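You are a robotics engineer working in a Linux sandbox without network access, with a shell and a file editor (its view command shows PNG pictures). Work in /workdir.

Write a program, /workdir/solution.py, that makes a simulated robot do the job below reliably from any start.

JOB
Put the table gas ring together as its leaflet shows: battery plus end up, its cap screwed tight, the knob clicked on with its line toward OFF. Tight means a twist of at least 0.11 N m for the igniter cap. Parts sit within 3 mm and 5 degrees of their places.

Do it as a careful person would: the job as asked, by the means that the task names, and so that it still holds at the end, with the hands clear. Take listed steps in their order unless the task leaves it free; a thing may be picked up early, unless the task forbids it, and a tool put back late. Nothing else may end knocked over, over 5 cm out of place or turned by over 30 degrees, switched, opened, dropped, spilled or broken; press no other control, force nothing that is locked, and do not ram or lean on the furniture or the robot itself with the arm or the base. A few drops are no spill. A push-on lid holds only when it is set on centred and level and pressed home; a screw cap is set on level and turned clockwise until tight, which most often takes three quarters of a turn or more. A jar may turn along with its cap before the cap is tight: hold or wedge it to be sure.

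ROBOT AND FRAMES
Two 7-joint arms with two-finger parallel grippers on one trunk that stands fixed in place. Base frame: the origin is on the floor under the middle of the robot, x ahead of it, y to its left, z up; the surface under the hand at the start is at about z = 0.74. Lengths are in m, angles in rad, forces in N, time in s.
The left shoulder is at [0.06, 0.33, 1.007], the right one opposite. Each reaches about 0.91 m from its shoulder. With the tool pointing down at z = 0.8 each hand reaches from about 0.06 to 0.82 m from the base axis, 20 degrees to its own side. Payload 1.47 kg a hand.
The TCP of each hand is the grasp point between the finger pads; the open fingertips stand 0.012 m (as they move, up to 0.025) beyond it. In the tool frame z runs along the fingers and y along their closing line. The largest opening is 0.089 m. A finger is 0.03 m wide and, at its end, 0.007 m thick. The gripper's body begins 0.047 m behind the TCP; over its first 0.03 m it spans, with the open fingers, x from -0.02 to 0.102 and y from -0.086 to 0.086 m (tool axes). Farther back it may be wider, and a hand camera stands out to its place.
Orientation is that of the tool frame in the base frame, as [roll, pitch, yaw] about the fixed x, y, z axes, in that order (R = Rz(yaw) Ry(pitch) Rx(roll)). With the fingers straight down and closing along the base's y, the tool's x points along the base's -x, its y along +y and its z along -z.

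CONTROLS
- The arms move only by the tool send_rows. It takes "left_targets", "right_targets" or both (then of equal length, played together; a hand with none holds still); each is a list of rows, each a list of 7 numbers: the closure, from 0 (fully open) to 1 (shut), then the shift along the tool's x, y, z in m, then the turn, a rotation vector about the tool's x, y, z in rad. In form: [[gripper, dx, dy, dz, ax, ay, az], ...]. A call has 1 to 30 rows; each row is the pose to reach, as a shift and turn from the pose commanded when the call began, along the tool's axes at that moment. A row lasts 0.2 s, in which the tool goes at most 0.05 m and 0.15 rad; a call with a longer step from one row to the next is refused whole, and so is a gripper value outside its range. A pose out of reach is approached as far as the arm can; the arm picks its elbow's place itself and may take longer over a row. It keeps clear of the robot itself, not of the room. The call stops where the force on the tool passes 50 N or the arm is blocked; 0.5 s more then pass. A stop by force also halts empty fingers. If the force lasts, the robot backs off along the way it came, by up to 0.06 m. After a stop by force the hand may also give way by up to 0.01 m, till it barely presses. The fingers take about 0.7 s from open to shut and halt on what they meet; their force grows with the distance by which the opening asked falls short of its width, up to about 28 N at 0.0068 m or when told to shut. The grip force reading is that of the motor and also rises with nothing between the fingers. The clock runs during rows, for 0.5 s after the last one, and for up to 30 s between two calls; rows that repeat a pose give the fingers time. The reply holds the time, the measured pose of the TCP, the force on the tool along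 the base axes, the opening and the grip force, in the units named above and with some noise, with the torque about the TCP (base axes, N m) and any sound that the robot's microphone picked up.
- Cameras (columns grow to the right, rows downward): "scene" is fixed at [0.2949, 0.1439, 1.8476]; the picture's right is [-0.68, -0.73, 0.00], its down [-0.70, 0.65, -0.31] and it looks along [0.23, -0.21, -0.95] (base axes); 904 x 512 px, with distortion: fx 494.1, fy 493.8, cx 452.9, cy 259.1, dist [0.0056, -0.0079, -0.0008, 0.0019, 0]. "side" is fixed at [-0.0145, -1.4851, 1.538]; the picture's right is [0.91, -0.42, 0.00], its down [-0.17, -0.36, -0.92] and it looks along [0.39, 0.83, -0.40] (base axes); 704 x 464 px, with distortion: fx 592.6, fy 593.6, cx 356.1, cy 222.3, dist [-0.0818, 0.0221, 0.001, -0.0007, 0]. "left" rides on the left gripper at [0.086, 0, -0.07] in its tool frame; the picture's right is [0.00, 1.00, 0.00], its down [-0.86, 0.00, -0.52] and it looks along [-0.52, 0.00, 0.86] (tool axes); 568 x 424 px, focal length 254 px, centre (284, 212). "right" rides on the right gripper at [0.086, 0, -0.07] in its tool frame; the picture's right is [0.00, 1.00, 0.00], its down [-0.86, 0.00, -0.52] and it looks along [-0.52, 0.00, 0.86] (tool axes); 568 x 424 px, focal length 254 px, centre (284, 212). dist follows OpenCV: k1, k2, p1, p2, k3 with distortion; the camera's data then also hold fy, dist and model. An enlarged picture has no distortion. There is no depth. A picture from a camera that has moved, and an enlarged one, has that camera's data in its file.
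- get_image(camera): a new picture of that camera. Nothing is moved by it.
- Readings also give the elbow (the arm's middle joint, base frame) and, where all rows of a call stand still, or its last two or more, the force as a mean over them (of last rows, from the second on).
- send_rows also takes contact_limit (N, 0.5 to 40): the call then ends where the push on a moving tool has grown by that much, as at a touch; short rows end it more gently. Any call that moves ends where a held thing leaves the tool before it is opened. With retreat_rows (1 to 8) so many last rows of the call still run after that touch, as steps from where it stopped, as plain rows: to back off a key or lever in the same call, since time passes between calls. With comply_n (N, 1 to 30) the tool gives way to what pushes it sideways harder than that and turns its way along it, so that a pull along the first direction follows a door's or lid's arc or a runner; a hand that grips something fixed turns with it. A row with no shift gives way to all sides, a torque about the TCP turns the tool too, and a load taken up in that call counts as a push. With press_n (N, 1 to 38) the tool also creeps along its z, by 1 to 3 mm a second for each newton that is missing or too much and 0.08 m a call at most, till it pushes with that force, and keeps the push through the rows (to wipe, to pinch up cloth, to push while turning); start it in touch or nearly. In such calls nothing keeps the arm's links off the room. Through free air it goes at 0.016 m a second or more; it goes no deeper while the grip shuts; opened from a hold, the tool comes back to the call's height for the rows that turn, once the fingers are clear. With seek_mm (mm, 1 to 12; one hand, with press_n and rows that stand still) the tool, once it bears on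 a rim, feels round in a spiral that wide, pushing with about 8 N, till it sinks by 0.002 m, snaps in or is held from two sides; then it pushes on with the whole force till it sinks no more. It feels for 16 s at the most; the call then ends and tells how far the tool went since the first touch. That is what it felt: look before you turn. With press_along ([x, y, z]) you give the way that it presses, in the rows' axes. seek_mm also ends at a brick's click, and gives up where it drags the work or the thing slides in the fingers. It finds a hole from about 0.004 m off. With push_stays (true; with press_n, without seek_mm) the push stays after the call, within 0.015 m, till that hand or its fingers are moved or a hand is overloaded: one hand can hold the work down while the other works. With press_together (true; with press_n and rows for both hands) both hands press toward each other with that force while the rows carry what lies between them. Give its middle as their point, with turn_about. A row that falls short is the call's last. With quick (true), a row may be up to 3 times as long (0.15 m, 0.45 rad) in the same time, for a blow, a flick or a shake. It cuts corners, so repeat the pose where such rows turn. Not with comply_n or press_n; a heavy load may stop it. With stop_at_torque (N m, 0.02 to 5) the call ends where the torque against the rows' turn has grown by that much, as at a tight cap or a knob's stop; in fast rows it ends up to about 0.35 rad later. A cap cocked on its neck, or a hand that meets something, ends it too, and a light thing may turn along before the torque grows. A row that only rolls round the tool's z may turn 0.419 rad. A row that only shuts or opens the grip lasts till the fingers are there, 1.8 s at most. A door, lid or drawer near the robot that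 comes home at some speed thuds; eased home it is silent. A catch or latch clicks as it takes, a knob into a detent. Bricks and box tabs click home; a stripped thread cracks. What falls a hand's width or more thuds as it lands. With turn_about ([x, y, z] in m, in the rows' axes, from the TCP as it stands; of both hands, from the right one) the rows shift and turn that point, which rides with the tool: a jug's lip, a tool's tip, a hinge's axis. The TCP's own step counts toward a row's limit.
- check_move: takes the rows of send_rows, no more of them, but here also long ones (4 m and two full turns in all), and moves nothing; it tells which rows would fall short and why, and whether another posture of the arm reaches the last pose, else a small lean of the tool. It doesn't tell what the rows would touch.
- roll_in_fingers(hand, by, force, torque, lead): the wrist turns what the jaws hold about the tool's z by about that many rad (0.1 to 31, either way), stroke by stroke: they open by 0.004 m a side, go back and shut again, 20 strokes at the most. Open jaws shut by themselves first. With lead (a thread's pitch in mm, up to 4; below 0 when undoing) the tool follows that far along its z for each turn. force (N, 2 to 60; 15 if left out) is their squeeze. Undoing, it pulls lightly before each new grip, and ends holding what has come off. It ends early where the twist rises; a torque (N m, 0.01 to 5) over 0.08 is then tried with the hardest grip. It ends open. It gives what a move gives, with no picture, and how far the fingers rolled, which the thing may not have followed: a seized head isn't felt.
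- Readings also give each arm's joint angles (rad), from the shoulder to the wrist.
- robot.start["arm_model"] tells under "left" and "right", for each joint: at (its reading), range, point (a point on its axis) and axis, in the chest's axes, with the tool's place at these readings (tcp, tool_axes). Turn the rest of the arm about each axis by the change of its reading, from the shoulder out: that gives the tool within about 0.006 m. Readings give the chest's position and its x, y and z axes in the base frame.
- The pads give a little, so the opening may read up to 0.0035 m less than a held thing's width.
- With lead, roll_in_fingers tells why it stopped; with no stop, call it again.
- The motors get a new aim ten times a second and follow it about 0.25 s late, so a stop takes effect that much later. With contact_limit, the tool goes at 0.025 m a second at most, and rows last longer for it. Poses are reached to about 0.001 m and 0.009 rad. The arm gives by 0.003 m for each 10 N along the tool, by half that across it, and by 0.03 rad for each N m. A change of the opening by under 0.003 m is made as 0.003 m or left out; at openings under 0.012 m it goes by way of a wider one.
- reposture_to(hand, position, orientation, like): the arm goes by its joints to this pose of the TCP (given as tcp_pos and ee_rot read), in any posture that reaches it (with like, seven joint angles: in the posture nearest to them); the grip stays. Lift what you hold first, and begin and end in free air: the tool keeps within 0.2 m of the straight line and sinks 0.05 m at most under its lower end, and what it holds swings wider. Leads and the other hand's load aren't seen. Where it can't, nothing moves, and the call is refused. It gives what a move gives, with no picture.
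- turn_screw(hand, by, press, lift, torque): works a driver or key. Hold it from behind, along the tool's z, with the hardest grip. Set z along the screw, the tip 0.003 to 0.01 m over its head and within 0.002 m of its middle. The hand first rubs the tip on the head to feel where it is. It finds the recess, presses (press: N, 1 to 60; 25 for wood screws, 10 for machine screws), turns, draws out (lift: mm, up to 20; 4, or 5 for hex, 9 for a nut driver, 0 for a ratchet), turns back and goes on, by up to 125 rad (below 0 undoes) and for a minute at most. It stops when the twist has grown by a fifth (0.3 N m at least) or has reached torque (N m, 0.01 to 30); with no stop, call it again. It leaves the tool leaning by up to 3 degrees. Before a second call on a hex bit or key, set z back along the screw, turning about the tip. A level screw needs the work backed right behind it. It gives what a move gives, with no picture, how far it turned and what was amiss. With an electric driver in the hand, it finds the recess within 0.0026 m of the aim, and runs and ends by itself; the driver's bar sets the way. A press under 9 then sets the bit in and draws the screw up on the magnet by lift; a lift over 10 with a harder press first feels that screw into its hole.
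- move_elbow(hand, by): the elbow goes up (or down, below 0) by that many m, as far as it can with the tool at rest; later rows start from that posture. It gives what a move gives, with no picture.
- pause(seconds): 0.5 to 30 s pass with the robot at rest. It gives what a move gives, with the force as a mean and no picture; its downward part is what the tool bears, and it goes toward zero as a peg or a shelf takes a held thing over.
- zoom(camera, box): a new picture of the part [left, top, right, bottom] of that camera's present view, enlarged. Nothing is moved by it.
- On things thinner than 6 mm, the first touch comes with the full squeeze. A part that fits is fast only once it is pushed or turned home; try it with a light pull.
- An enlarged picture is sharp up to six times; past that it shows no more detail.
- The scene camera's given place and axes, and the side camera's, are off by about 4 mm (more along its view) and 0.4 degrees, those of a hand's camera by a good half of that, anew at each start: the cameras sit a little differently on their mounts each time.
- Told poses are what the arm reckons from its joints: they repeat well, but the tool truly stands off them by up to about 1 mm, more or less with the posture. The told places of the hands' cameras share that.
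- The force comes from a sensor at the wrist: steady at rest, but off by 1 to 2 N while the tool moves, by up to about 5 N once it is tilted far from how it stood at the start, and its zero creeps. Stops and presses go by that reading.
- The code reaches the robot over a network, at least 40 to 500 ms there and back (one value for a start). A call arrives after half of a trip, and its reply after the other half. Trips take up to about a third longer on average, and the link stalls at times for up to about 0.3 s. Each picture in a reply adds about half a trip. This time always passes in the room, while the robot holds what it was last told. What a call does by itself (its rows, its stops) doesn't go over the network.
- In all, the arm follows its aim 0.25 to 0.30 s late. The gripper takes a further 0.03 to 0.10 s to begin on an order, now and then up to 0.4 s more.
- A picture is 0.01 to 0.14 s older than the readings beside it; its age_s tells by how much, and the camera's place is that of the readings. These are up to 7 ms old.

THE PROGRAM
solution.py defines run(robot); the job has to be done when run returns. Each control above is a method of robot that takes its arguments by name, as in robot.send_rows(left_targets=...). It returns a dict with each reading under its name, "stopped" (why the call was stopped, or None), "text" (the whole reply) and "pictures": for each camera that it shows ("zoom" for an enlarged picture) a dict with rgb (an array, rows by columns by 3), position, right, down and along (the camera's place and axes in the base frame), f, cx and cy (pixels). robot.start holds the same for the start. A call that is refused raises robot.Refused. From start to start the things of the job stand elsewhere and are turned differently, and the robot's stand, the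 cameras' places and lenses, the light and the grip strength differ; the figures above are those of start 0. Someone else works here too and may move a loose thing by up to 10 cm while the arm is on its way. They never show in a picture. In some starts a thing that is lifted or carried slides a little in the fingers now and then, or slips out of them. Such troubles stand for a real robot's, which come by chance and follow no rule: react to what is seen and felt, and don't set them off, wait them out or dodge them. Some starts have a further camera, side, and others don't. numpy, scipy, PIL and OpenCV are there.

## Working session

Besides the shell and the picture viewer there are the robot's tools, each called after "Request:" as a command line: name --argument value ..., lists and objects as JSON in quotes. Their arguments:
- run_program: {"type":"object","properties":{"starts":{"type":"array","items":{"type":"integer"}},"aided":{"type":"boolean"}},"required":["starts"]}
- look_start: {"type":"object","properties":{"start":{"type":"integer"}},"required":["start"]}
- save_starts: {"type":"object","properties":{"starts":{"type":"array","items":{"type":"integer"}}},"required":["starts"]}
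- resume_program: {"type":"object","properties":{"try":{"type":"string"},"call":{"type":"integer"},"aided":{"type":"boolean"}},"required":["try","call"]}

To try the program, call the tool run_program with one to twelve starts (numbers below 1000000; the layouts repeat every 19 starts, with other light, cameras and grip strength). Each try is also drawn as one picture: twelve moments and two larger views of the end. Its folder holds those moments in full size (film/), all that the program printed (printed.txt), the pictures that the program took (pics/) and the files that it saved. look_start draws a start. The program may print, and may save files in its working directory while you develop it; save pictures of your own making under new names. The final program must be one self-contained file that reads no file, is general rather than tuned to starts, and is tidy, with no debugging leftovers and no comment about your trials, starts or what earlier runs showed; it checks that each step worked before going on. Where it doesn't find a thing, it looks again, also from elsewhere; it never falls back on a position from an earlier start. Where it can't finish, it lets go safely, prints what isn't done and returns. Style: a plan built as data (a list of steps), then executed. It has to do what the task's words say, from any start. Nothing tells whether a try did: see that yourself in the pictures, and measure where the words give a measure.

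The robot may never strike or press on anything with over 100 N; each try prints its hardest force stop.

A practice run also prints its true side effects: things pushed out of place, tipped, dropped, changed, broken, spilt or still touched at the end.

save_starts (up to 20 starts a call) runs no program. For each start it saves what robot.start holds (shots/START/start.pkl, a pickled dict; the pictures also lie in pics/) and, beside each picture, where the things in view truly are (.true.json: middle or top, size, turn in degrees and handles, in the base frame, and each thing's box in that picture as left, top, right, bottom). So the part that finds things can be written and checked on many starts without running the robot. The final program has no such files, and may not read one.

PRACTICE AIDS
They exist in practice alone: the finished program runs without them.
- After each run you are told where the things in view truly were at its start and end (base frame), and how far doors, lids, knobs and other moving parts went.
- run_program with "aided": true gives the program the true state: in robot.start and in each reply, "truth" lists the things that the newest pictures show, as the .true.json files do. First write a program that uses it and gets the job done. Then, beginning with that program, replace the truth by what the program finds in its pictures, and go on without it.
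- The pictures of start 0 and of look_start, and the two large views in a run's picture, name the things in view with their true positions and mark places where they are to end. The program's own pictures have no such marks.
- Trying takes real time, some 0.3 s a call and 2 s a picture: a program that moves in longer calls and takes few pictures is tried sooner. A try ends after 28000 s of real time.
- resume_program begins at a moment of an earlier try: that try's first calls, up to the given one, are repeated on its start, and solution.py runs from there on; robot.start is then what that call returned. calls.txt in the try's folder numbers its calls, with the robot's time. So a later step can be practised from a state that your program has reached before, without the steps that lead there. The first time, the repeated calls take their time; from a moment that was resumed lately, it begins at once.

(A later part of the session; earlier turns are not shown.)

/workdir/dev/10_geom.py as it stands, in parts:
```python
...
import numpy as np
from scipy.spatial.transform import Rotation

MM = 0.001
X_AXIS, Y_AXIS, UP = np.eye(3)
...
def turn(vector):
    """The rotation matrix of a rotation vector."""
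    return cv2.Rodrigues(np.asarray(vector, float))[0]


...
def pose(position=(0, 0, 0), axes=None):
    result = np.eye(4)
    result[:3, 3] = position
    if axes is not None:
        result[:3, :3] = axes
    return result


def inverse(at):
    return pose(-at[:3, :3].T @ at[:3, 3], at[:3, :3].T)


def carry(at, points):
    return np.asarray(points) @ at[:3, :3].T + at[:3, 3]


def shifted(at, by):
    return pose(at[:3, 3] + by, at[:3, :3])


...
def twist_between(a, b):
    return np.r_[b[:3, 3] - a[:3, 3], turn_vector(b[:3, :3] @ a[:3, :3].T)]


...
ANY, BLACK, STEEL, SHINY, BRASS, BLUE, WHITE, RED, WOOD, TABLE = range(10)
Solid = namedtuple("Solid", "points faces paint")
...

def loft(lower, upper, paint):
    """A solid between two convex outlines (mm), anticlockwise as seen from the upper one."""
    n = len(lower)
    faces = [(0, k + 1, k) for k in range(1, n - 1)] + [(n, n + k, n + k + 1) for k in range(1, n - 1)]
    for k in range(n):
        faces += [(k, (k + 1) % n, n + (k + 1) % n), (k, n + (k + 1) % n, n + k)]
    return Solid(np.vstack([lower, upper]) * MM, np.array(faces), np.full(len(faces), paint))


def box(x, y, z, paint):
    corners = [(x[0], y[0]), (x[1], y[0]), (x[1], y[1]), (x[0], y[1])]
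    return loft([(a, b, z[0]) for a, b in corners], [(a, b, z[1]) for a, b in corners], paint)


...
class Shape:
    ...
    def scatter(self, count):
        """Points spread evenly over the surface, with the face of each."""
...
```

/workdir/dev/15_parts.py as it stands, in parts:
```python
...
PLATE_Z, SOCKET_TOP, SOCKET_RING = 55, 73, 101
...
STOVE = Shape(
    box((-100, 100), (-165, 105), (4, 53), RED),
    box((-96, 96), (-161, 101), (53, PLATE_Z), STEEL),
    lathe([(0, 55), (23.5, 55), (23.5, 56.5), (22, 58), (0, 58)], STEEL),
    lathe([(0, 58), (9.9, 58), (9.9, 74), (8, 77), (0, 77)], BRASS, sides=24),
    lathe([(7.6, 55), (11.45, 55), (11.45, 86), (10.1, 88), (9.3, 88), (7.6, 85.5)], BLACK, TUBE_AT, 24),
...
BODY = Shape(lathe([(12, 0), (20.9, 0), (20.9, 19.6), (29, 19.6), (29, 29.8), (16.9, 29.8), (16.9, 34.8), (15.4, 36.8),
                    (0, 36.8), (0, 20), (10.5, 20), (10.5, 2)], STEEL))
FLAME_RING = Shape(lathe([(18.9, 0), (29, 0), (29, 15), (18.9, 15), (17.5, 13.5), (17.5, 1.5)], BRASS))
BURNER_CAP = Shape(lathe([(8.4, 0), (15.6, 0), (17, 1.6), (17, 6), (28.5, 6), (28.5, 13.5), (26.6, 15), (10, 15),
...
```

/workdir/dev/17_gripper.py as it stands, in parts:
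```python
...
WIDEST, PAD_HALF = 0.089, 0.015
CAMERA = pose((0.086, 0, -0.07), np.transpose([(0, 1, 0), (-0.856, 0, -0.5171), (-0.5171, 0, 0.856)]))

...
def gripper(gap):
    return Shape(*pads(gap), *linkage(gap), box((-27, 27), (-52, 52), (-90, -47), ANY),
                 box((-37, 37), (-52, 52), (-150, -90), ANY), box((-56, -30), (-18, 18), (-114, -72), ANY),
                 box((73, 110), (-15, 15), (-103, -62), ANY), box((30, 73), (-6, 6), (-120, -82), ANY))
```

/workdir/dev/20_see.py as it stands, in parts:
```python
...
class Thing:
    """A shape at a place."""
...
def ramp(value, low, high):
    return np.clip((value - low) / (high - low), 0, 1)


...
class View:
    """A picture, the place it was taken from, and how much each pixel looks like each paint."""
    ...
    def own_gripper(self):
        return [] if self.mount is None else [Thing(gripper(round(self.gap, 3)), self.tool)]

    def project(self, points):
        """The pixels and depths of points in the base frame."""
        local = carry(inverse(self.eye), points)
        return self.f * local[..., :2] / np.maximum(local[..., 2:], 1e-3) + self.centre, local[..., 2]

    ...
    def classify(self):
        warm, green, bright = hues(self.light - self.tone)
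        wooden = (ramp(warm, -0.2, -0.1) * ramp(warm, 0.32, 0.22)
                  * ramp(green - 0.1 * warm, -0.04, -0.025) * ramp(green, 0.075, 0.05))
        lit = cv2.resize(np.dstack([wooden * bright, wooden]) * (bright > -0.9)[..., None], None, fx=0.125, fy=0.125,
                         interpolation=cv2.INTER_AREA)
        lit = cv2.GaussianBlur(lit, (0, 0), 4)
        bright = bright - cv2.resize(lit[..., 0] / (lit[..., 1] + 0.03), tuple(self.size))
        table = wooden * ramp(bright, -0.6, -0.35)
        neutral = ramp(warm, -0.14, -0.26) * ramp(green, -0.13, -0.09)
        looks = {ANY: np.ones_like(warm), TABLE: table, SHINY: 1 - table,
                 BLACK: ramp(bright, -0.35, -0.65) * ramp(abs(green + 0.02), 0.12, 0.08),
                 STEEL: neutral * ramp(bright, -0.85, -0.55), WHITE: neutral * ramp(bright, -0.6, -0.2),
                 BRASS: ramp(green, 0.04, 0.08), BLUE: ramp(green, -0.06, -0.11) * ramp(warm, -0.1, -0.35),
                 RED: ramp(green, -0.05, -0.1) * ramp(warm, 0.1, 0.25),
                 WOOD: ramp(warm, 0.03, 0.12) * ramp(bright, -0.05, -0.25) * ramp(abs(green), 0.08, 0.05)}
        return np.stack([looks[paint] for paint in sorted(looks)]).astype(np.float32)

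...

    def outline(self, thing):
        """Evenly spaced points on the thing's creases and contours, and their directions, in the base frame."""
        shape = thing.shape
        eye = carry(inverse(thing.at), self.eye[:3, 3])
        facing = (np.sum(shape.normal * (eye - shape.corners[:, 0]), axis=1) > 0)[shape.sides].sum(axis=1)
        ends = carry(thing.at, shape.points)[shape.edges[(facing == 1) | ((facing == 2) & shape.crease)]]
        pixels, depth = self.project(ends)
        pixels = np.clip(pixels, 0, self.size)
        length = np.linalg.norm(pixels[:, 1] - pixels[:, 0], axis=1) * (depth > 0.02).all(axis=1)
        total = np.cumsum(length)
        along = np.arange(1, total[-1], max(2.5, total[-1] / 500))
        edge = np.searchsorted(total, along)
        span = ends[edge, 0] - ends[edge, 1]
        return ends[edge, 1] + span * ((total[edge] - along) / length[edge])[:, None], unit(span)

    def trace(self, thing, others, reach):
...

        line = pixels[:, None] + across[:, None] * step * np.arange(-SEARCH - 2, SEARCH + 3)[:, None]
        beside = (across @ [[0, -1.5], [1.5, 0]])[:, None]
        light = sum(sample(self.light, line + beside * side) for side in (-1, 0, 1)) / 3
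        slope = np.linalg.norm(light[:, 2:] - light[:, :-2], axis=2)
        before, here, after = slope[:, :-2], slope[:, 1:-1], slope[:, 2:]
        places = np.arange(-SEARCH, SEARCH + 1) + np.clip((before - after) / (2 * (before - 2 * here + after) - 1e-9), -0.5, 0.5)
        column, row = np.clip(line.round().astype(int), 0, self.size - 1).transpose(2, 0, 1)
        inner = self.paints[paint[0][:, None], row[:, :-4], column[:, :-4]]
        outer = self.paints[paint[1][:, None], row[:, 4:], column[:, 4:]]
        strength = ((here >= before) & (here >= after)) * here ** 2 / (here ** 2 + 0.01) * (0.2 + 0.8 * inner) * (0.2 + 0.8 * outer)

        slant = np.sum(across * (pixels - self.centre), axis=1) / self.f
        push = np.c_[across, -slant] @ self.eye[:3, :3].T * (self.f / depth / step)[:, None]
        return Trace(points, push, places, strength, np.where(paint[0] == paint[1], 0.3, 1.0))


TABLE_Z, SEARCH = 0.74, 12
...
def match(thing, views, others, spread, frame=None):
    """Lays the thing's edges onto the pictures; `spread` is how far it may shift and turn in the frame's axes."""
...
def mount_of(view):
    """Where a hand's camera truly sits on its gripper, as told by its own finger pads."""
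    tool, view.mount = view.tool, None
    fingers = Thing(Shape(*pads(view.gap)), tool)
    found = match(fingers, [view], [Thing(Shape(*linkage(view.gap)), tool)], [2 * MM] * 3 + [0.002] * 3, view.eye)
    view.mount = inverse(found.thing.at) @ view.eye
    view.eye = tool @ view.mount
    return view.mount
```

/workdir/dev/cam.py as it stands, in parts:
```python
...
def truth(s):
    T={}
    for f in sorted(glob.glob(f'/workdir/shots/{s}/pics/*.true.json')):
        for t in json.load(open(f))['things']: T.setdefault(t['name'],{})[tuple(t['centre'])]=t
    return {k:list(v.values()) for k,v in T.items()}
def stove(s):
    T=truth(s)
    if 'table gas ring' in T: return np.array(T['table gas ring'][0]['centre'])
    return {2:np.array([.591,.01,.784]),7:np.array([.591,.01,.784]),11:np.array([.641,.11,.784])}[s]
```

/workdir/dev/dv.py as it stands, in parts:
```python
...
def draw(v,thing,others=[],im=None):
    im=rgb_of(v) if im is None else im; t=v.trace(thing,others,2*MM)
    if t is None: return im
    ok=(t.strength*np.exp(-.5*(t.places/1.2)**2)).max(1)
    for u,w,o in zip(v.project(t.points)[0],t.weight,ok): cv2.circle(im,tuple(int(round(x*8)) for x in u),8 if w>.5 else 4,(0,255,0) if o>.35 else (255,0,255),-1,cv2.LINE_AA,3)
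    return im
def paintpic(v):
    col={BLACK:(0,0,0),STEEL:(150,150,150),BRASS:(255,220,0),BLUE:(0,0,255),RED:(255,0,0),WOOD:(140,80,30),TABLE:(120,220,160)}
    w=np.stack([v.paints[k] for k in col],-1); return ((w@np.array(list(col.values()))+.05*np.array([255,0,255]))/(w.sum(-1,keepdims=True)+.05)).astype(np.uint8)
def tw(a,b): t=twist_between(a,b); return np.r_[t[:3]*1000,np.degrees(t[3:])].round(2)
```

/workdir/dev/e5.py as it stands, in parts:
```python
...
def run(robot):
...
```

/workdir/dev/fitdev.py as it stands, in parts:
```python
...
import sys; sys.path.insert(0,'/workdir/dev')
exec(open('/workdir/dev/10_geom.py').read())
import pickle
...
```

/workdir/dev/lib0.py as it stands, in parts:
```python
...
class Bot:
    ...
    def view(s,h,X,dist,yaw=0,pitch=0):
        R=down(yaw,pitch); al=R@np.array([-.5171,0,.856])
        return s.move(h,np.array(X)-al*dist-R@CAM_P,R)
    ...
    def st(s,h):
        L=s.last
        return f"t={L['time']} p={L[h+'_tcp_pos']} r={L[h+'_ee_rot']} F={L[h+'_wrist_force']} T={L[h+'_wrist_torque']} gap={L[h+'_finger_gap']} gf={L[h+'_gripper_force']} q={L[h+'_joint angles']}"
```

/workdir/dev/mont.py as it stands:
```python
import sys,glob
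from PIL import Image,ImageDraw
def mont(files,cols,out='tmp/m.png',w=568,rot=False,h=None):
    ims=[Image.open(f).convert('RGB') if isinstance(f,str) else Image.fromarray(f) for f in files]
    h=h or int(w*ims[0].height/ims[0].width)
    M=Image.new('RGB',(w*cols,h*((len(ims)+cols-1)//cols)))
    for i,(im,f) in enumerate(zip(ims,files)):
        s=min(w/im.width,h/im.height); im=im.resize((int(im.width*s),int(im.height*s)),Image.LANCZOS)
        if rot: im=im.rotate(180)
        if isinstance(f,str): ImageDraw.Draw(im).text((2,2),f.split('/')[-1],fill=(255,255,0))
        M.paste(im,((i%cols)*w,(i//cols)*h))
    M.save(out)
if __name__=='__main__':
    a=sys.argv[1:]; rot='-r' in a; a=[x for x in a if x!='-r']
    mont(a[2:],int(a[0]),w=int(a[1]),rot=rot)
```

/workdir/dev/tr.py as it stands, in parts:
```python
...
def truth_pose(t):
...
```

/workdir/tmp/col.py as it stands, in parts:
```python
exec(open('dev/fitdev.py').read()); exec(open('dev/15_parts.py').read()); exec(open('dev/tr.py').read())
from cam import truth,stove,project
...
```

View /workdir/tmp/m.png

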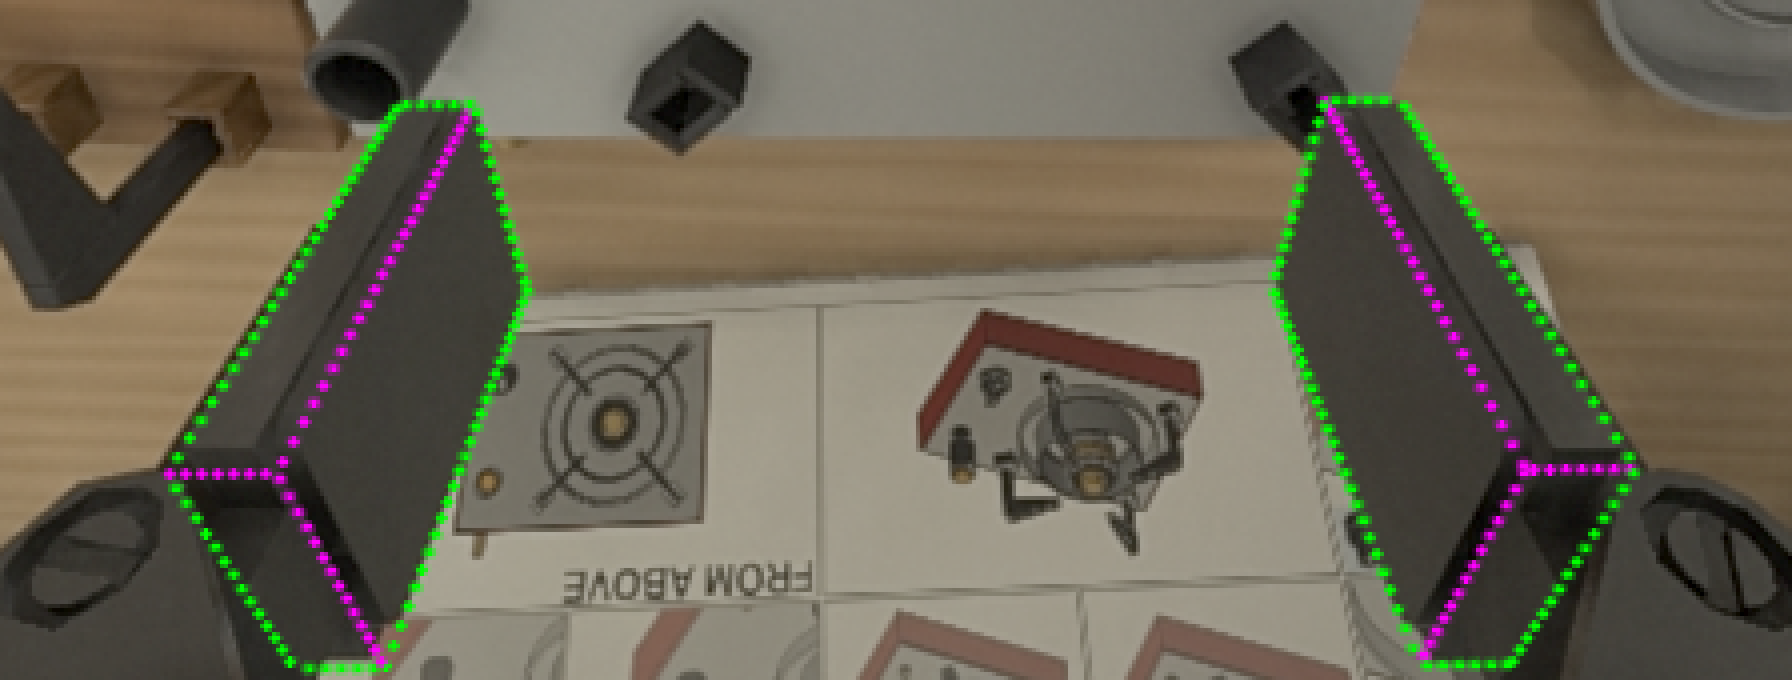

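```bash
cd /workdir; python3 - <<'E'
p='dev/10_geom.py'; s=open(p).read()
s=s.replace('''def loft(lower, upper, paint):
    """A solid between two convex outlines (mm), anticlockwise as seen from the upper one."""''','''def loft(lower, upper, paint, top_paint=None):
    """A solid between two convex outlines (mm), anticlockwise as seen from the upper one."""''')
s=s.replace('''    return Solid(np.vstack([lower, upper]) * MM, np.array(faces), np.full(len(faces), paint))''','''    painted = np.full(len(faces), paint)
    painted[n - 2:2 * n - 4] = top_paint or paint
    return Solid(np.vstack([lower, upper]) * MM, np.array(faces), painted)''')
s=s.replace("def box(x, y, z, paint):","def box(x, y, z, paint, top_paint=None):").replace("for a, b in corners], paint)","for a, b in corners], paint, top_paint)")
open(p,'w').write(s)
p='dev/15_parts.py'; s=open(p).read()
s=s.replace("""    box((-100, 100), (-165, 105), (4, 53), RED),
    box((-96, 96), (-161, 101), (53, PLATE_Z), STEEL),""","""    box((-95.8, 95.8), (-160.8, 100.8), (0, PLATE_Z), RED, STEEL),""")
open(p,'w').write(s)
p='dev/20_see.py'; s=open(p).read()
s=s.replace("    view.mount = inverse(found.thing.at) @ view.eye\n","    view.mount = shifted(inverse(found.thing.at) @ view.eye, PAD_ROUNDING)\n")
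p2='dev/17_gripper.py'; s2=open(p2).read()
s2=s2.replace("CAMERA = pose","PAD_ROUNDING = np.array([1.3, 0, -0.5]) * MM  # what the pads' rounded edges take off their apparent place\nCAMERA = pose")
open(p2,'w').write(s2)
open(p,'w').write(s)
E
cat > tmp/a.py <<'E'
exec(open('dev/dv.py').read())
from cam import stove,truth
out=[]
for run,s in(('005_start5',5),('004_start0',0),('006_start5',5)):
    L=pickle.load(open(f'runs/{run}/log.pkl','rb')); st=pickle.load(open(f'shots/{s}/start.pkl','rb')); S=stove(s); TR=truth(s)
    M={};TN={}
    for h in('left','right'):
        v=View(st['pictures'][h],None,CAMERA,st[h+'_finger_gap']); M[h]=mount_of(v); TN[h]=v.tone
    T=Thing(STOVE,pose([S[0]-.011,S[1]+.03,.74]),'stove')
    for i,e in enumerate(L):
        h=e['hand']
        if e['tag']=='stove' and e['pic']['f']<300:
            v=View(e['pic'],TN[h],M[h],.0888)
            t=time.time(); r=match(T,[v],[],[3*MM]*3+[.01]*3,T.at); print(i,tw(T.at,r.thing.at),round(r.score,2),round(r.seen),round(time.time()-t,2))
        elif run[:3]=='004' and e['tag']!='stove':
            n={'support':'pot support','crown':'small brass crown'}.get(e['tag'],e['tag'])
            if n not in TR: continue
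            v=View(e['pic'],TN[h],M[h],.0888); sh,at=truth_pose(TR[n][1 if n=='pot support' else 0]); th=Thing(sh,shifted(at,[.004,-.003,0]),n)
            r=match(th,[v],[T],[4*MM,4*MM,.3*MM,.002,.002,.1]); print(i,n,tw(at,r.thing.at),round(r.score,2),round(r.seen))
            if i%2: out.append(draw(v,r.thing))
mont(out,4,w=495)
E
python3 tmp/a.py
```

```text
0 [-0.93 -0.19 -0.04  0.21  0.24  0.08] 0.68 285 0.04
7 [-0.7  -0.53 -0.05 -0.03  0.09  0.03] 0.75 252 0.03
14 [-0.13 -0.52  0.28  0.04 -0.05  0.05] 0.71 281 0.03
21 [ 0.22 -0.79  0.29  0.03  0.15  0.05] 0.71 344 0.04
29 [-2.16  0.39  0.23  0.2   0.1  -0.03] 0.64 358 0.04
36 [-0.43 -0.1  -0.39  0.01 -0.16  0.16] 0.49 300 0.03
42 [-0.66 -1.82  0.59 -0.03 -0.04  0.01] 0.66 292 0.03
0 [-0.64 -0.35  0.07 -0.    0.15 -0.05] 0.79 307 0.04
8 [ 0.04 -0.62  0.32  0.02  0.02 -0.11] 0.74 269 0.03
14 [ 0.9  -0.36  0.37  0.02 -0.03 -0.1 ] 0.79 305 0.04
22 [ 0.03  0.37  0.25 -0.01  0.12 -0.09] 0.78 273 0.03
29 drip pan [-0.68 -0.9  -0.32 -0.02  0.04 -0.23] 0.77 187
30 drip pan [-0.46 -1.03 -0.64 -0.01  0.09 -0.58] 0.6 191
31 wind shield ring [-0.43 -0.28 -0.23  0.01 -0.05  1.44] 0.58 356
32 wind shield ring [-0.39 -0.25 -0.23 -0.01 -0.03  0.9 ] 0.58 352
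33 igniter cap [-1.49 -0.35 -0.17  0.01  0.03 -0.19] 0.51 233
34 igniter cap [-0.89 -0.72 -0.9   0.02  0.07 -0.36] 0.39 255
35 igniter cap [-1.16 -3.03  0.16  0.    0.01 -0.51] 0.48 243
36 battery [-1.04 -0.52  0.41  0.08  0.09 -0.64] 0.66 245
37 battery [ 0.83 -0.35 -0.63 -0.04 -0.29  5.22] 0.79 356
38 gas knob [-0.91 -0.25 -0.16 -0.03  0.01  0.62] 0.52 302
39 gas knob [-0.32  0.08 -0.53 -0.04  0.02  5.55] 0.48 264
40 black burner cap [-0.74 -0.67 -1.59  0.   -0.09  1.14] 0.63 287
41 black burner cap [ 0.46 -0.46 -1.72 -0.02  0.33  2.03] 0.66 217
42 brass flame ring [-0.59 -0.17 -0.43 -0.   -0.03  1.59] 0.75 355
43 brass flame ring [-0.02  0.03 -1.01 -0.02  0.    1.62] 0.77 335
44 burner body [-0.42 -0.5  -0.56 -0.   -0.06  2.52] 0.77 205
45 burner body [ 0.04 -0.4  -0.24 -0.02 -0.03  1.05] 0.44 195
46 wooden cell stand [-0.68 -0.2  -1.93 -0.01 -0.03  0.14] 0.53 331
47 wooden cell stand [ 1.81  0.04 -1.4   0.    0.12  0.06] 0.28 261
48 pot support [ 4. -3.  0.  0.  0.  0.] 0.0 0
49 pot support [ 4. -3.  0.  0.  0.  0.] 0.0 0
50 pot support [-0.9  -2.05 -0.04  0.   -0.    1.47] 0.3 107
51 pot support [ 1.29  1.9  -0.05 -0.01  0.   12.21] 0.35 102
52 small brass crown [-1.63  0.01 -0.27  0.   -0.01 -0.1 ] 0.33 276
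```

View /workdir/tmp/m.png

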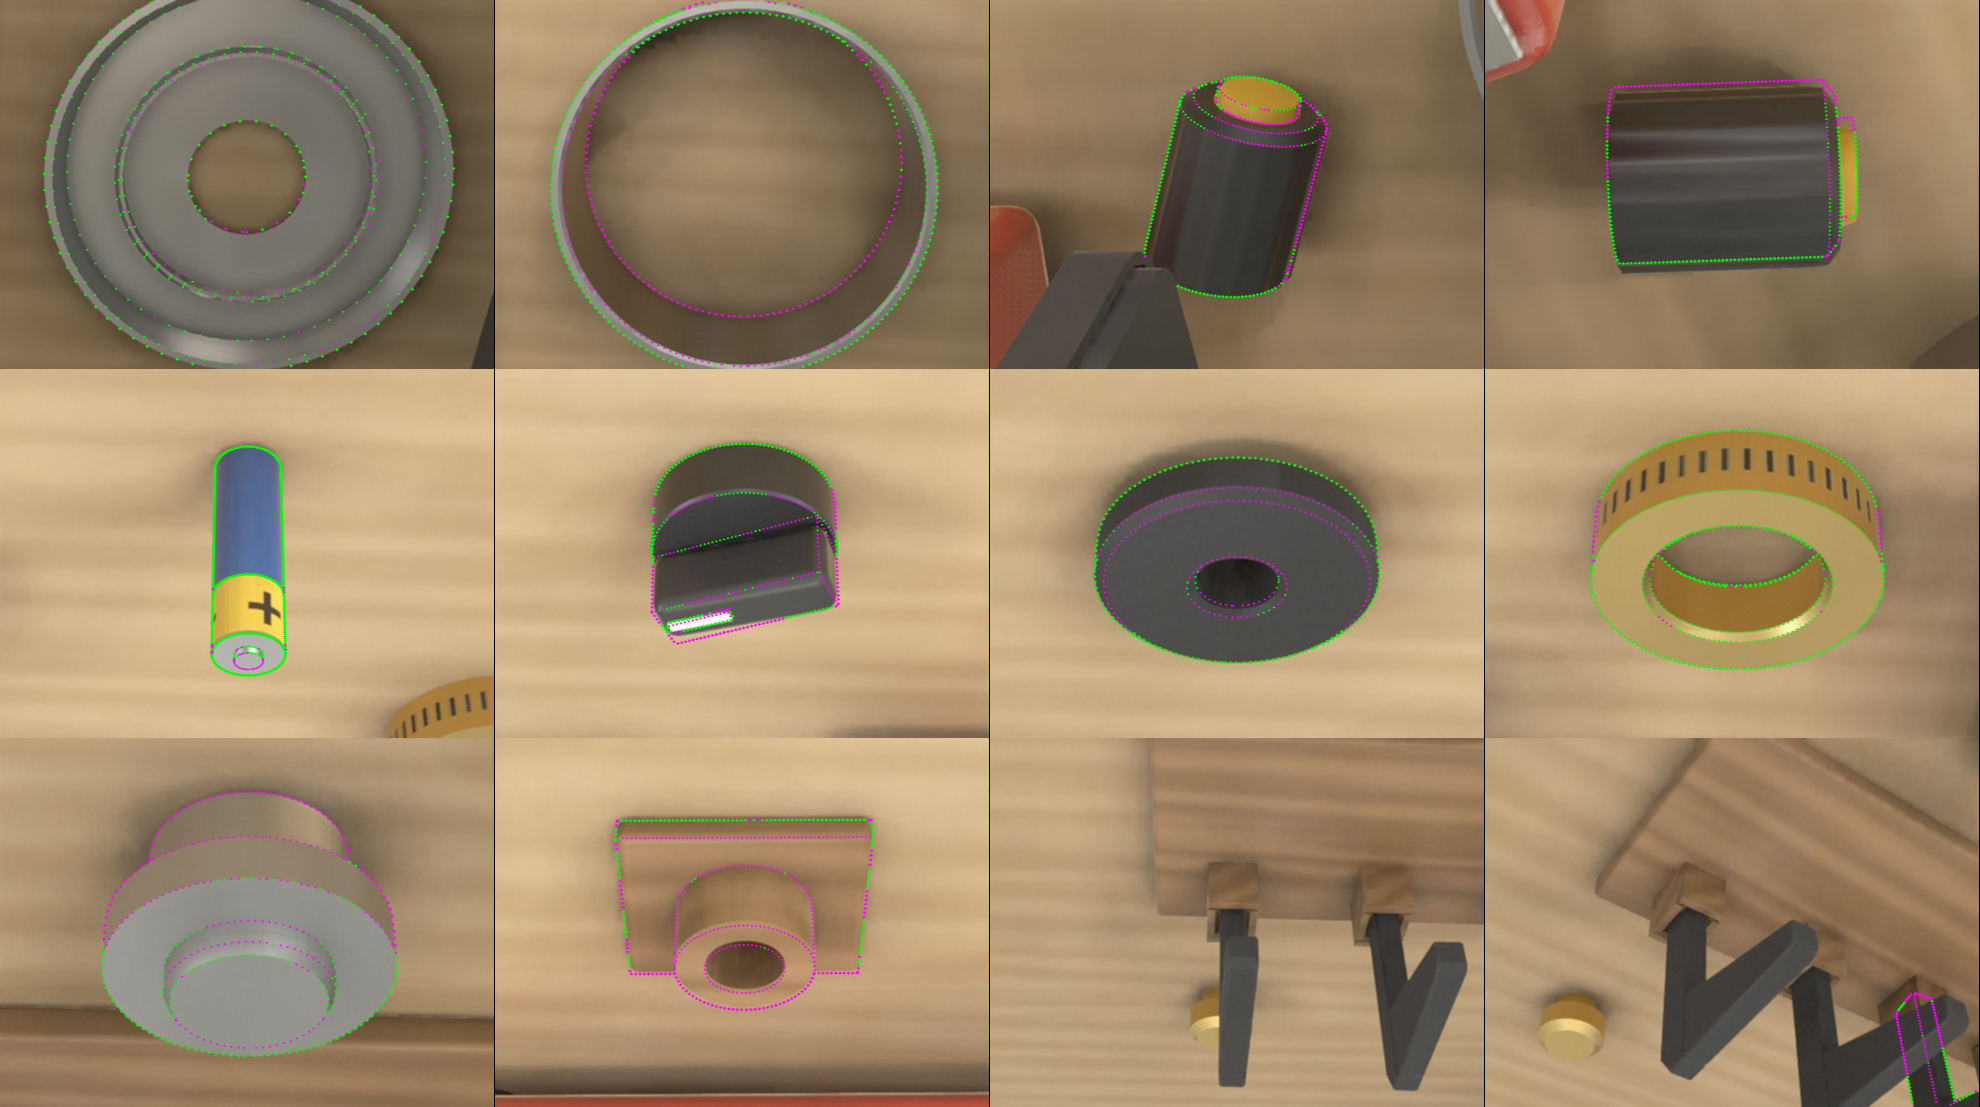

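```bash
cd /workdir; python3 - <<'E'
p='dev/20_see.py'; s=open(p).read()
old=s[s.index("        inner = self.paints[paint[0]"):s.index("        slant = ")]
new='''        strength = ((here >= before) & (here >= after)) * here ** 2 / (here ** 2 + 0.01)
        for own, other, side in ((*paint[..., None], np.s_[:, :-4]), (*paint[::-1, :, None], np.s_[:, 4:])):
            unlike_other = 1 - 0.8 * (other != ANY) * self.paints[other, row[side], column[side]]
            strength *= 0.2 + 0.8 * np.where(own == ANY, unlike_other, self.paints[own, row[side], column[side]])

'''
s=s.replace(old,new)
s=s.replace("ramp(green - 0.1 * warm, -0.04, -0.025)","ramp(green - 0.1 * warm, -0.032, -0.018)")
s=s.replace('''    def outline(self, thing):''','''    def clear_of(self, things, margin):
        """A mask of the pixels that show neither these things nor the camera's own gripper."""
        mask = np.ones(self.size[::-1], np.uint8)
        for thing in things + self.own_gripper():
            pixels, depth = self.project(carry(thing.at, thing.shape.corners))
            for corners in pixels[(depth > 0.02).all(axis=1)].round().astype(np.int32):
                cv2.fillConvexPoly(mask, corners, 0)
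        return cv2.erode(mask, np.ones((2 * margin + 1,) * 2, np.uint8)).astype(np.float32)

    def outline(self, thing):''')
open(p,'w').write(s)
p='dev/15_parts.py'; s=open(p).read()
s=s.replace("(10.5, 20), (10.5, 2)], STEEL))","(10.5, 20), (10.5, 2)],\n                   [STEEL, SHINY, SHINY, SHINY, STEEL, STEEL, STEEL, STEEL, STEEL, ANY, ANY, STEEL]))")
open(p,'w').write(s)
E
cat > dev/22_survey.py <<'E'


# ---------------------------------------------------------------- searching the table

class Grid:
    """Square cells over the part of the room that the arms can reach; rows run along x."""
    LOW, HIGH = np.array([0.1, -0.85]), np.array([1.05, 0.75])

    def __init__(self, cell):
        self.cell = cell
        self.shape = tuple(np.ceil((self.HIGH - self.LOW) / cell).astype(int))
        self.x, self.y = (self.LOW[k] + cell * np.arange(self.shape[k]) for k in (0, 1))

    def index(self, points):
        cells = ((points[..., :2] - self.LOW) / self.cell + 0.5).astype(int)
        return np.clip(cells[..., 0], 0, self.shape[0] - 1), np.clip(cells[..., 1], 0, self.shape[1] - 1)


@lru_cache(maxsize=None)
def probes(shape):
    """Points just inside the shape, the ways they face and their paints; and points round it that are empty."""
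    points, face = shape.scatter(130)
    normal, paint = shape.normal[face], shape.paint[face]
    gap = np.clip(0.15 * shape.radius, 6 * MM, 15 * MM)
    halo = points + normal * gap
    free = cKDTree(shape.scatter(8000)[0]).query(halo)[0] > 0.75 * gap
    return points - normal * MM, normal, paint, halo[free], paint[free]


class Survey:
    """Pictures from several places, laid over each other at any height above the table."""

    def __init__(self, views, known, cell):
        self.views, self.grid = views, Grid(cell)
        self.masks = [view.clear_of(known, 2) for view in views]
        self.cache = {}

    def overlay(self, paint, height):
        """For each cell: how many pictures show it, and its mean and least likeness to the paint in them."""
        count, total, least = np.zeros((3, *self.grid.shape), np.float32) + np.float32([0, 0, 1])[:, None, None]
        for view, mask in zip(self.views, self.masks):
            origin = np.r_[Grid.LOW, TABLE_Z + height] - view.eye[:3, 3]
            if origin[2] > -0.05:
                continue
            lens = np.array([[view.f, 0, view.centre[0]], [0, view.f, view.centre[1]], [0, 0, 1]])
            warp = lens @ view.eye[:3, :3].T @ np.c_[Y_AXIS * self.grid.cell, X_AXIS * self.grid.cell, origin]
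            shown, likeness = (cv2.warpPerspective(image, warp, self.grid.shape[::-1], flags=cv2.INTER_LINEAR | cv2.WARP_INVERSE_MAP)
                               for image in (mask, view.paints[paint]))
            shown = shown > 0.99
            count += shown
            total += likeness * shown
            least = np.minimum(least, likeness + ~shown)
        return count, total / (count + 0.3), least * (count > 0)

    def sweep(self, shape, rest):
        """For each cell: how well the pictures agree with the shape lying there as in `rest`."""
        inside, normal, inside_paint, halo, halo_paint = probes(shape)
        inside, halo, pad = carry(rest, inside), carry(rest, halo), int(2 * shape.radius / self.grid.cell) + 8
        seen = (normal @ rest[2, :3] > -0.5) & (inside_paint != ANY)
        free = (halo[:, 2] > 2 * MM) & (halo_paint != ANY)
        score = np.zeros(self.grid.shape, np.float32)
        for points, paints, which, gain in ((inside[seen], inside_paint[seen], 0, 1), (halo[free], halo_paint[free], 1, -1)):
            for (i, j, level), paint in zip(np.round(points / self.grid.cell).astype(int), paints):
                if (paint, level, pad) not in self.cache:
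                    self.cache[paint, level, pad] = [np.pad(a, pad) for a in self.overlay(paint, level * self.grid.cell)[1:]]
                layer = self.cache[paint, level, pad][which][pad + i:, pad + j:]
                score += layer[:score.shape[0], :score.shape[1]] * (gain / len(points))
        return score

    def candidates(self, shape, rests, count, inside=True):
        """The likeliest poses of the shape, best first, within the cells marked `inside`."""
        found = []
        for rest in rests:
            score = self.sweep(shape, rest) * inside
            rows, columns = np.nonzero((score == cv2.dilate(score, np.ones((9, 9)))) & (score > 0.1))
            found += [(score[i, j], shifted(rest, (self.grid.x[i], self.grid.y[j], TABLE_Z))) for i, j in zip(rows, columns)]
        self.cache.clear()
        chosen = []
        for _, at in sorted(found, key=lambda entry: -entry[0])[:400]:
            if all(np.linalg.norm(twist_between(at, other) * np.repeat([1 / 0.015, 2], 3)) > 1 for other in chosen):
                chosen.append(at)
                if len(chosen) == count:
                    break
        return chosen

    def table_edges(self):
        """The x of the table's front and back edges and the y of its left end."""
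        count, likeness, _ = self.overlay(TABLE, 0)
        bare = cv2.morphologyEx((likeness > 0.3).astype(np.uint8), cv2.MORPH_OPEN, np.ones((3, 3), np.uint8))
        columns, rows = bare[:, bare.sum(axis=0) * self.grid.cell > 0.15], bare[bare.sum(axis=1) * self.grid.cell > 0.2]
        return (np.percentile(self.grid.x[columns.argmax(axis=0)], 40),
                np.percentile(self.grid.x[-1 - columns[::-1].argmax(axis=0)], 80),
                np.percentile(self.grid.y[-1 - rows[:, ::-1].argmax(axis=1)], 75))

    def clutter(self):
        """How high things that aren't known may stand on each cell: as high as no picture sees the table past them."""
        heights = np.zeros(self.grid.shape, np.float32)
        for height in np.arange(0.003, 0.3, 0.01):
            count, _, least = self.overlay(SHINY, height)
            busy = cv2.morphologyEx(((count >= 2) & (least > 0.5)).astype(np.uint8), cv2.MORPH_OPEN, np.ones((2, 2), np.uint8))
            heights[(busy > 0) & ((heights > 0) | (height < 0.01))] = height + 0.01
        return heights


def rests_of(shape, ups, yaws, floor=0.0):
    """Poses over the origin in which the shape lies with one of `ups` pointing up; `yaws` tells in how many headings."""
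    result = []
    for up, count in zip(ups, yaws):
        axes = Rotation.align_vectors([UP], [up])[0].as_matrix()
        for yaw in np.arange(count) * 2 * np.pi / count:
            turned = turn(UP * yaw) @ axes
            middle = turned @ shape.middle
            result.append(pose((-middle[0], -middle[1], floor - (shape.points @ turned[2]).min()), turned))
    return result


def on_table(shift, yaw):
    """The spread of something that lies flat: so far sideways and so much about the vertical."""
    return np.array([shift, shift, 0.3 * MM, 0.002, 0.002, yaw])
E
sed -i 's/^from scipy.spatial.transform import Rotation/from scipy.spatial import cKDTree\nfrom scipy.spatial.transform import Rotation/' dev/10_geom.py
cat > tmp/a.py <<'E'
exec(open('dev/dv.py').read())
from cam import stove,truth
out=[]
for s in range(19):
    st=pickle.load(open(f'shots/{s}/start.pkl','rb')); S=stove(s); V=[]; t=time.time()
    for h in('left','right','scene'):
        v=View(st['pictures'][h],None,*((CAMERA,st[h+'_finger_gap']) if h!='scene' else ())); V.append(v)
        if h!='scene': mount_of(v)
    sv=Survey(V,[],.006); e=sv.table_edges()
    C=sv.candidates(STOVE,rests_of(STOVE,[UP],[48]),6); t1=time.time()-t
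    R=sorted([match(Thing(STOVE,c,'stove'),V[:2],[],on_table(6*MM,.06)) for c in C],key=lambda m:-m.score)
    T=pose([S[0]-.011,S[1]+.03,.74])
    print(s,np.array(e)-S[[0,0,1]],tw(T,R[0].thing.at)[[0,1,2,5]],[round(r.score,2) for r in R],round(t1,1),round(time.time()-t,1))
    if s in(0,3,7,11,13,16): out+=[paintpic(v) for v in V[:2]]
mont(out,6,w=335)
E
python3 tmp/a.py
```

```text
0 [-0.259  0.407  0.412] [-169.39   37.06    0.06   19.93] [0.05, 0.04, 0.04, 0.03, 0.02, 0.02] 0.4 0.7
1 [-0.257  0.439  0.416] [  -2.52  140.06    0.03 -178.58] [0.18, 0.16, 0.1, 0.07, 0.05, 0.05] 0.3 0.7
2 [-0.251  0.433  0.412] [-164.69   37.21   -0.02 -116.03] [0.05, 0.05, 0.04, 0.04, 0.03, 0.03] 0.3 0.6
3 [-0.251  0.445  0.41 ] [   0.26   -0.59   -0.13 -179.22] [0.4, 0.2, 0.14, 0.12, 0.07, 0.06] 0.3 0.7
4 [-0.255  0.441  0.418] [112.65   4.76   0.02   3.09] [0.11, 0.08, 0.08, 0.07, 0.06, 0.05] 0.3 0.7
5 [-0.251  0.433  0.414] [-2.2   0.85 -0.02  0.21] [0.59, 0.04, 0.04, 0.04, 0.03, 0.03] 0.3 0.7
6 [-0.249  0.441  0.414] [ 142.51 -181.46   -0.05 -164.23] [0.12, 0.12, 0.12, 0.11, 0.11, 0.11] 0.3 0.6
7 [-0.257  0.439  0.412] [-172.93   47.98    0.05 -120.67] [0.06, 0.05, 0.04, 0.04, 0.03, 0.02] 0.3 0.6
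8 [-0.251  0.445  0.414] [-1.61 -0.37  0.19  0.11] [0.72, 0.15, 0.05, 0.05, 0.04, 0.03] 0.3 0.7
9 [-0.257  0.433  0.412] [-1.17 -0.47 -0.3  -0.01] [0.66, 0.12, 0.09, 0.06, 0.06, 0.05] 0.3 0.7
10 [-0.249  0.441  0.416] [-0.04  0.06 -0.59 -0.11] [0.6, 0.16, 0.16, 0.09, 0.05, 0.04] 0.3 0.7
11 [-0.259  0.407  0.42 ] [0.1  2.68 0.06 0.18] [0.61, 0.12, 0.06, 0.06, 0.03, 0.02] 0.3 0.7
12 [-0.255  0.435  0.426] [-1.96  0.39 -0.45 -0.04] [0.66, 0.16, 0.11, 0.09, 0.05, 0.05] 0.3 0.6
13 [-0.259  0.437  0.408] [ 118.64  -57.99    0.07 -177.93] [0.12, 0.11, 0.1, 0.09, 0.06, 0.06] 0.3 0.7
14 [-0.251  0.439  0.416] [ 1.47  0.94 -0.64 -0.02] [0.64, 0.1, 0.09, 0.09, 0.08, 0.08] 0.3 0.6
15 [-0.253  0.431  0.41 ] [-2.4  -0.02  0.31 -0.  ] [0.69, 0.13, 0.1, 0.08, 0.07, 0.07] 0.3 0.6
16 [-0.259  0.407  0.418] [-198.3   157.51   -0.01   29.14] [0.08, 0.06, 0.06, 0.05, 0.05, 0.04] 0.3 0.6
17 [-0.255  0.435  0.412] [-1.32  0.76  0.08  0.15] [0.67, 0.13, 0.12, 0.1, 0.06, 0.05] 0.3 0.7
18 [-0.251  0.445  0.42 ] [-2.97  0.57  0.6   0.19] [0.59, 0.12, 0.12, 0.09, 0.09, 0.06] 0.3 0.6
```

```bash
cd /workdir; python3 - <<'E'
p='dev/22_survey.py'; s=open(p).read()
old=s[s.index("    points, face = shape.scatter(130)"):s.index("    return points - normal * MM")]
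new='''    dense, face = shape.scatter(8000)
    rarity = np.bincount(shape.paint[face])[shape.paint[face]] ** -0.7
    chosen = np.searchsorted(np.cumsum(rarity), (np.arange(150) + 0.5) / 150 * rarity.sum())
    points, normal, paint = dense[chosen], shape.normal[face[chosen]], shape.paint[face[chosen]]
    gap = np.clip(0.15 * shape.radius, 6 * MM, 15 * MM)
    halo = points + normal * gap
    free = cKDTree(dense).query(halo)[0] > 0.75 * gap
'''
s=s.replace(old,new); open(p,'w').write(s)
E
python3 tmp/a.py | cut -c1-120
```

```text
0 [-0.259  0.407  0.412] [-1.65 -0.45  0.28  0.24] [0.63, 0.63, 0.04, 0.03, 0.03, 0.03] 0.4 0.7
1 [-0.257  0.439  0.416] [-1.02 -0.66  0.29 -0.2 ] [0.66, 0.38, 0.17, 0.12, 0.11, 0.09] 0.4 0.7
2 [-0.251  0.433  0.412] [-0.2   0.39  0.36 -0.06] [0.68, 0.68, 0.33, 0.05, 0.04, 0.03] 0.3 0.7
3 [-0.251  0.445  0.41 ] [ 0.37  0.08 -0.07  0.45] [0.57, 0.41, 0.13, 0.1, 0.1, 0.08] 0.3 0.7
4 [-0.255  0.441  0.418] [-0.55  0.9  -0.21 -0.07] [0.74, 0.21, 0.14, 0.11, 0.1, 0.07] 0.3 0.7
5 [-0.251  0.433  0.414] [-2.2   0.81 -0.03  0.22] [0.59, 0.43, 0.09, 0.05, 0.04, 0.04] 0.3 0.6
6 [-0.249  0.441  0.414] [-0.24  1.43  0.51 -0.04] [0.67, 0.12, 0.11, 0.09, 0.08, 0.06] 0.3 0.6
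7 [-0.257  0.439  0.412] [-1.7   0.07 -0.23  0.13] [0.72, 0.05, 0.04, 0.04, 0.04, 0.03] 0.3 0.7
8 [-0.251  0.445  0.414] [-1.61 -0.37  0.19  0.11] [0.72, 0.51, 0.14, 0.11, 0.08, 0.06] 0.4 0.9
9 [-0.257  0.433  0.412] [-1.12 -0.41 -0.3  -0.03] [0.66, 0.66, 0.48, 0.12, 0.12, 0.06] 0.4 0.8
10 [-0.249  0.441  0.416] [-0.04  0.06 -0.59 -0.11] [0.6, 0.34, 0.08, 0.07, 0.06, 0.06] 0.3 0.7
11 [-0.259  0.407  0.42 ] [0.26 2.7  0.06 0.16] [0.6, 0.43, 0.42, 0.12, 0.1, 0.07] 0.3 0.7
12 [-0.255  0.435  0.426] [-1.96  0.39 -0.45 -0.04] [0.66, 0.48, 0.35, 0.2, 0.12, 0.06] 0.3 0.7
13 [-0.259  0.437  0.408] [-1.2   0.02  0.49  0.04] [0.7, 0.47, 0.32, 0.13, 0.05, 0.02] 0.4 0.7
14 [-0.251  0.439  0.416] [ 1.51  0.94 -0.66 -0.03] [0.64, 0.64, 0.45, 0.38, 0.31, 0.08] 0.4 0.8
15 [-0.253  0.431  0.41 ] [-2.4  -0.02  0.31 -0.  ] [0.69, 0.49, 0.1, 0.09, 0.09, 0.08] 0.3 0.8
16 [-0.259  0.407  0.418] [-4.13  0.71 -0.15  0.13] [0.57, 0.11, 0.06, 0.05, 0.04, 0.04] 0.4 0.7
17 [-0.255  0.435  0.412] [-1.31  0.78  0.08  0.15] [0.68, 0.47, 0.13, 0.12, 0.1, 0.1] 0.3 0.8
18 [-0.251  0.445  0.42 ] [-2.68  0.61  0.59  0.21] [0.6, 0.59, 0.4, 0.37, 0.12, 0.08] 0.3 0.7
```

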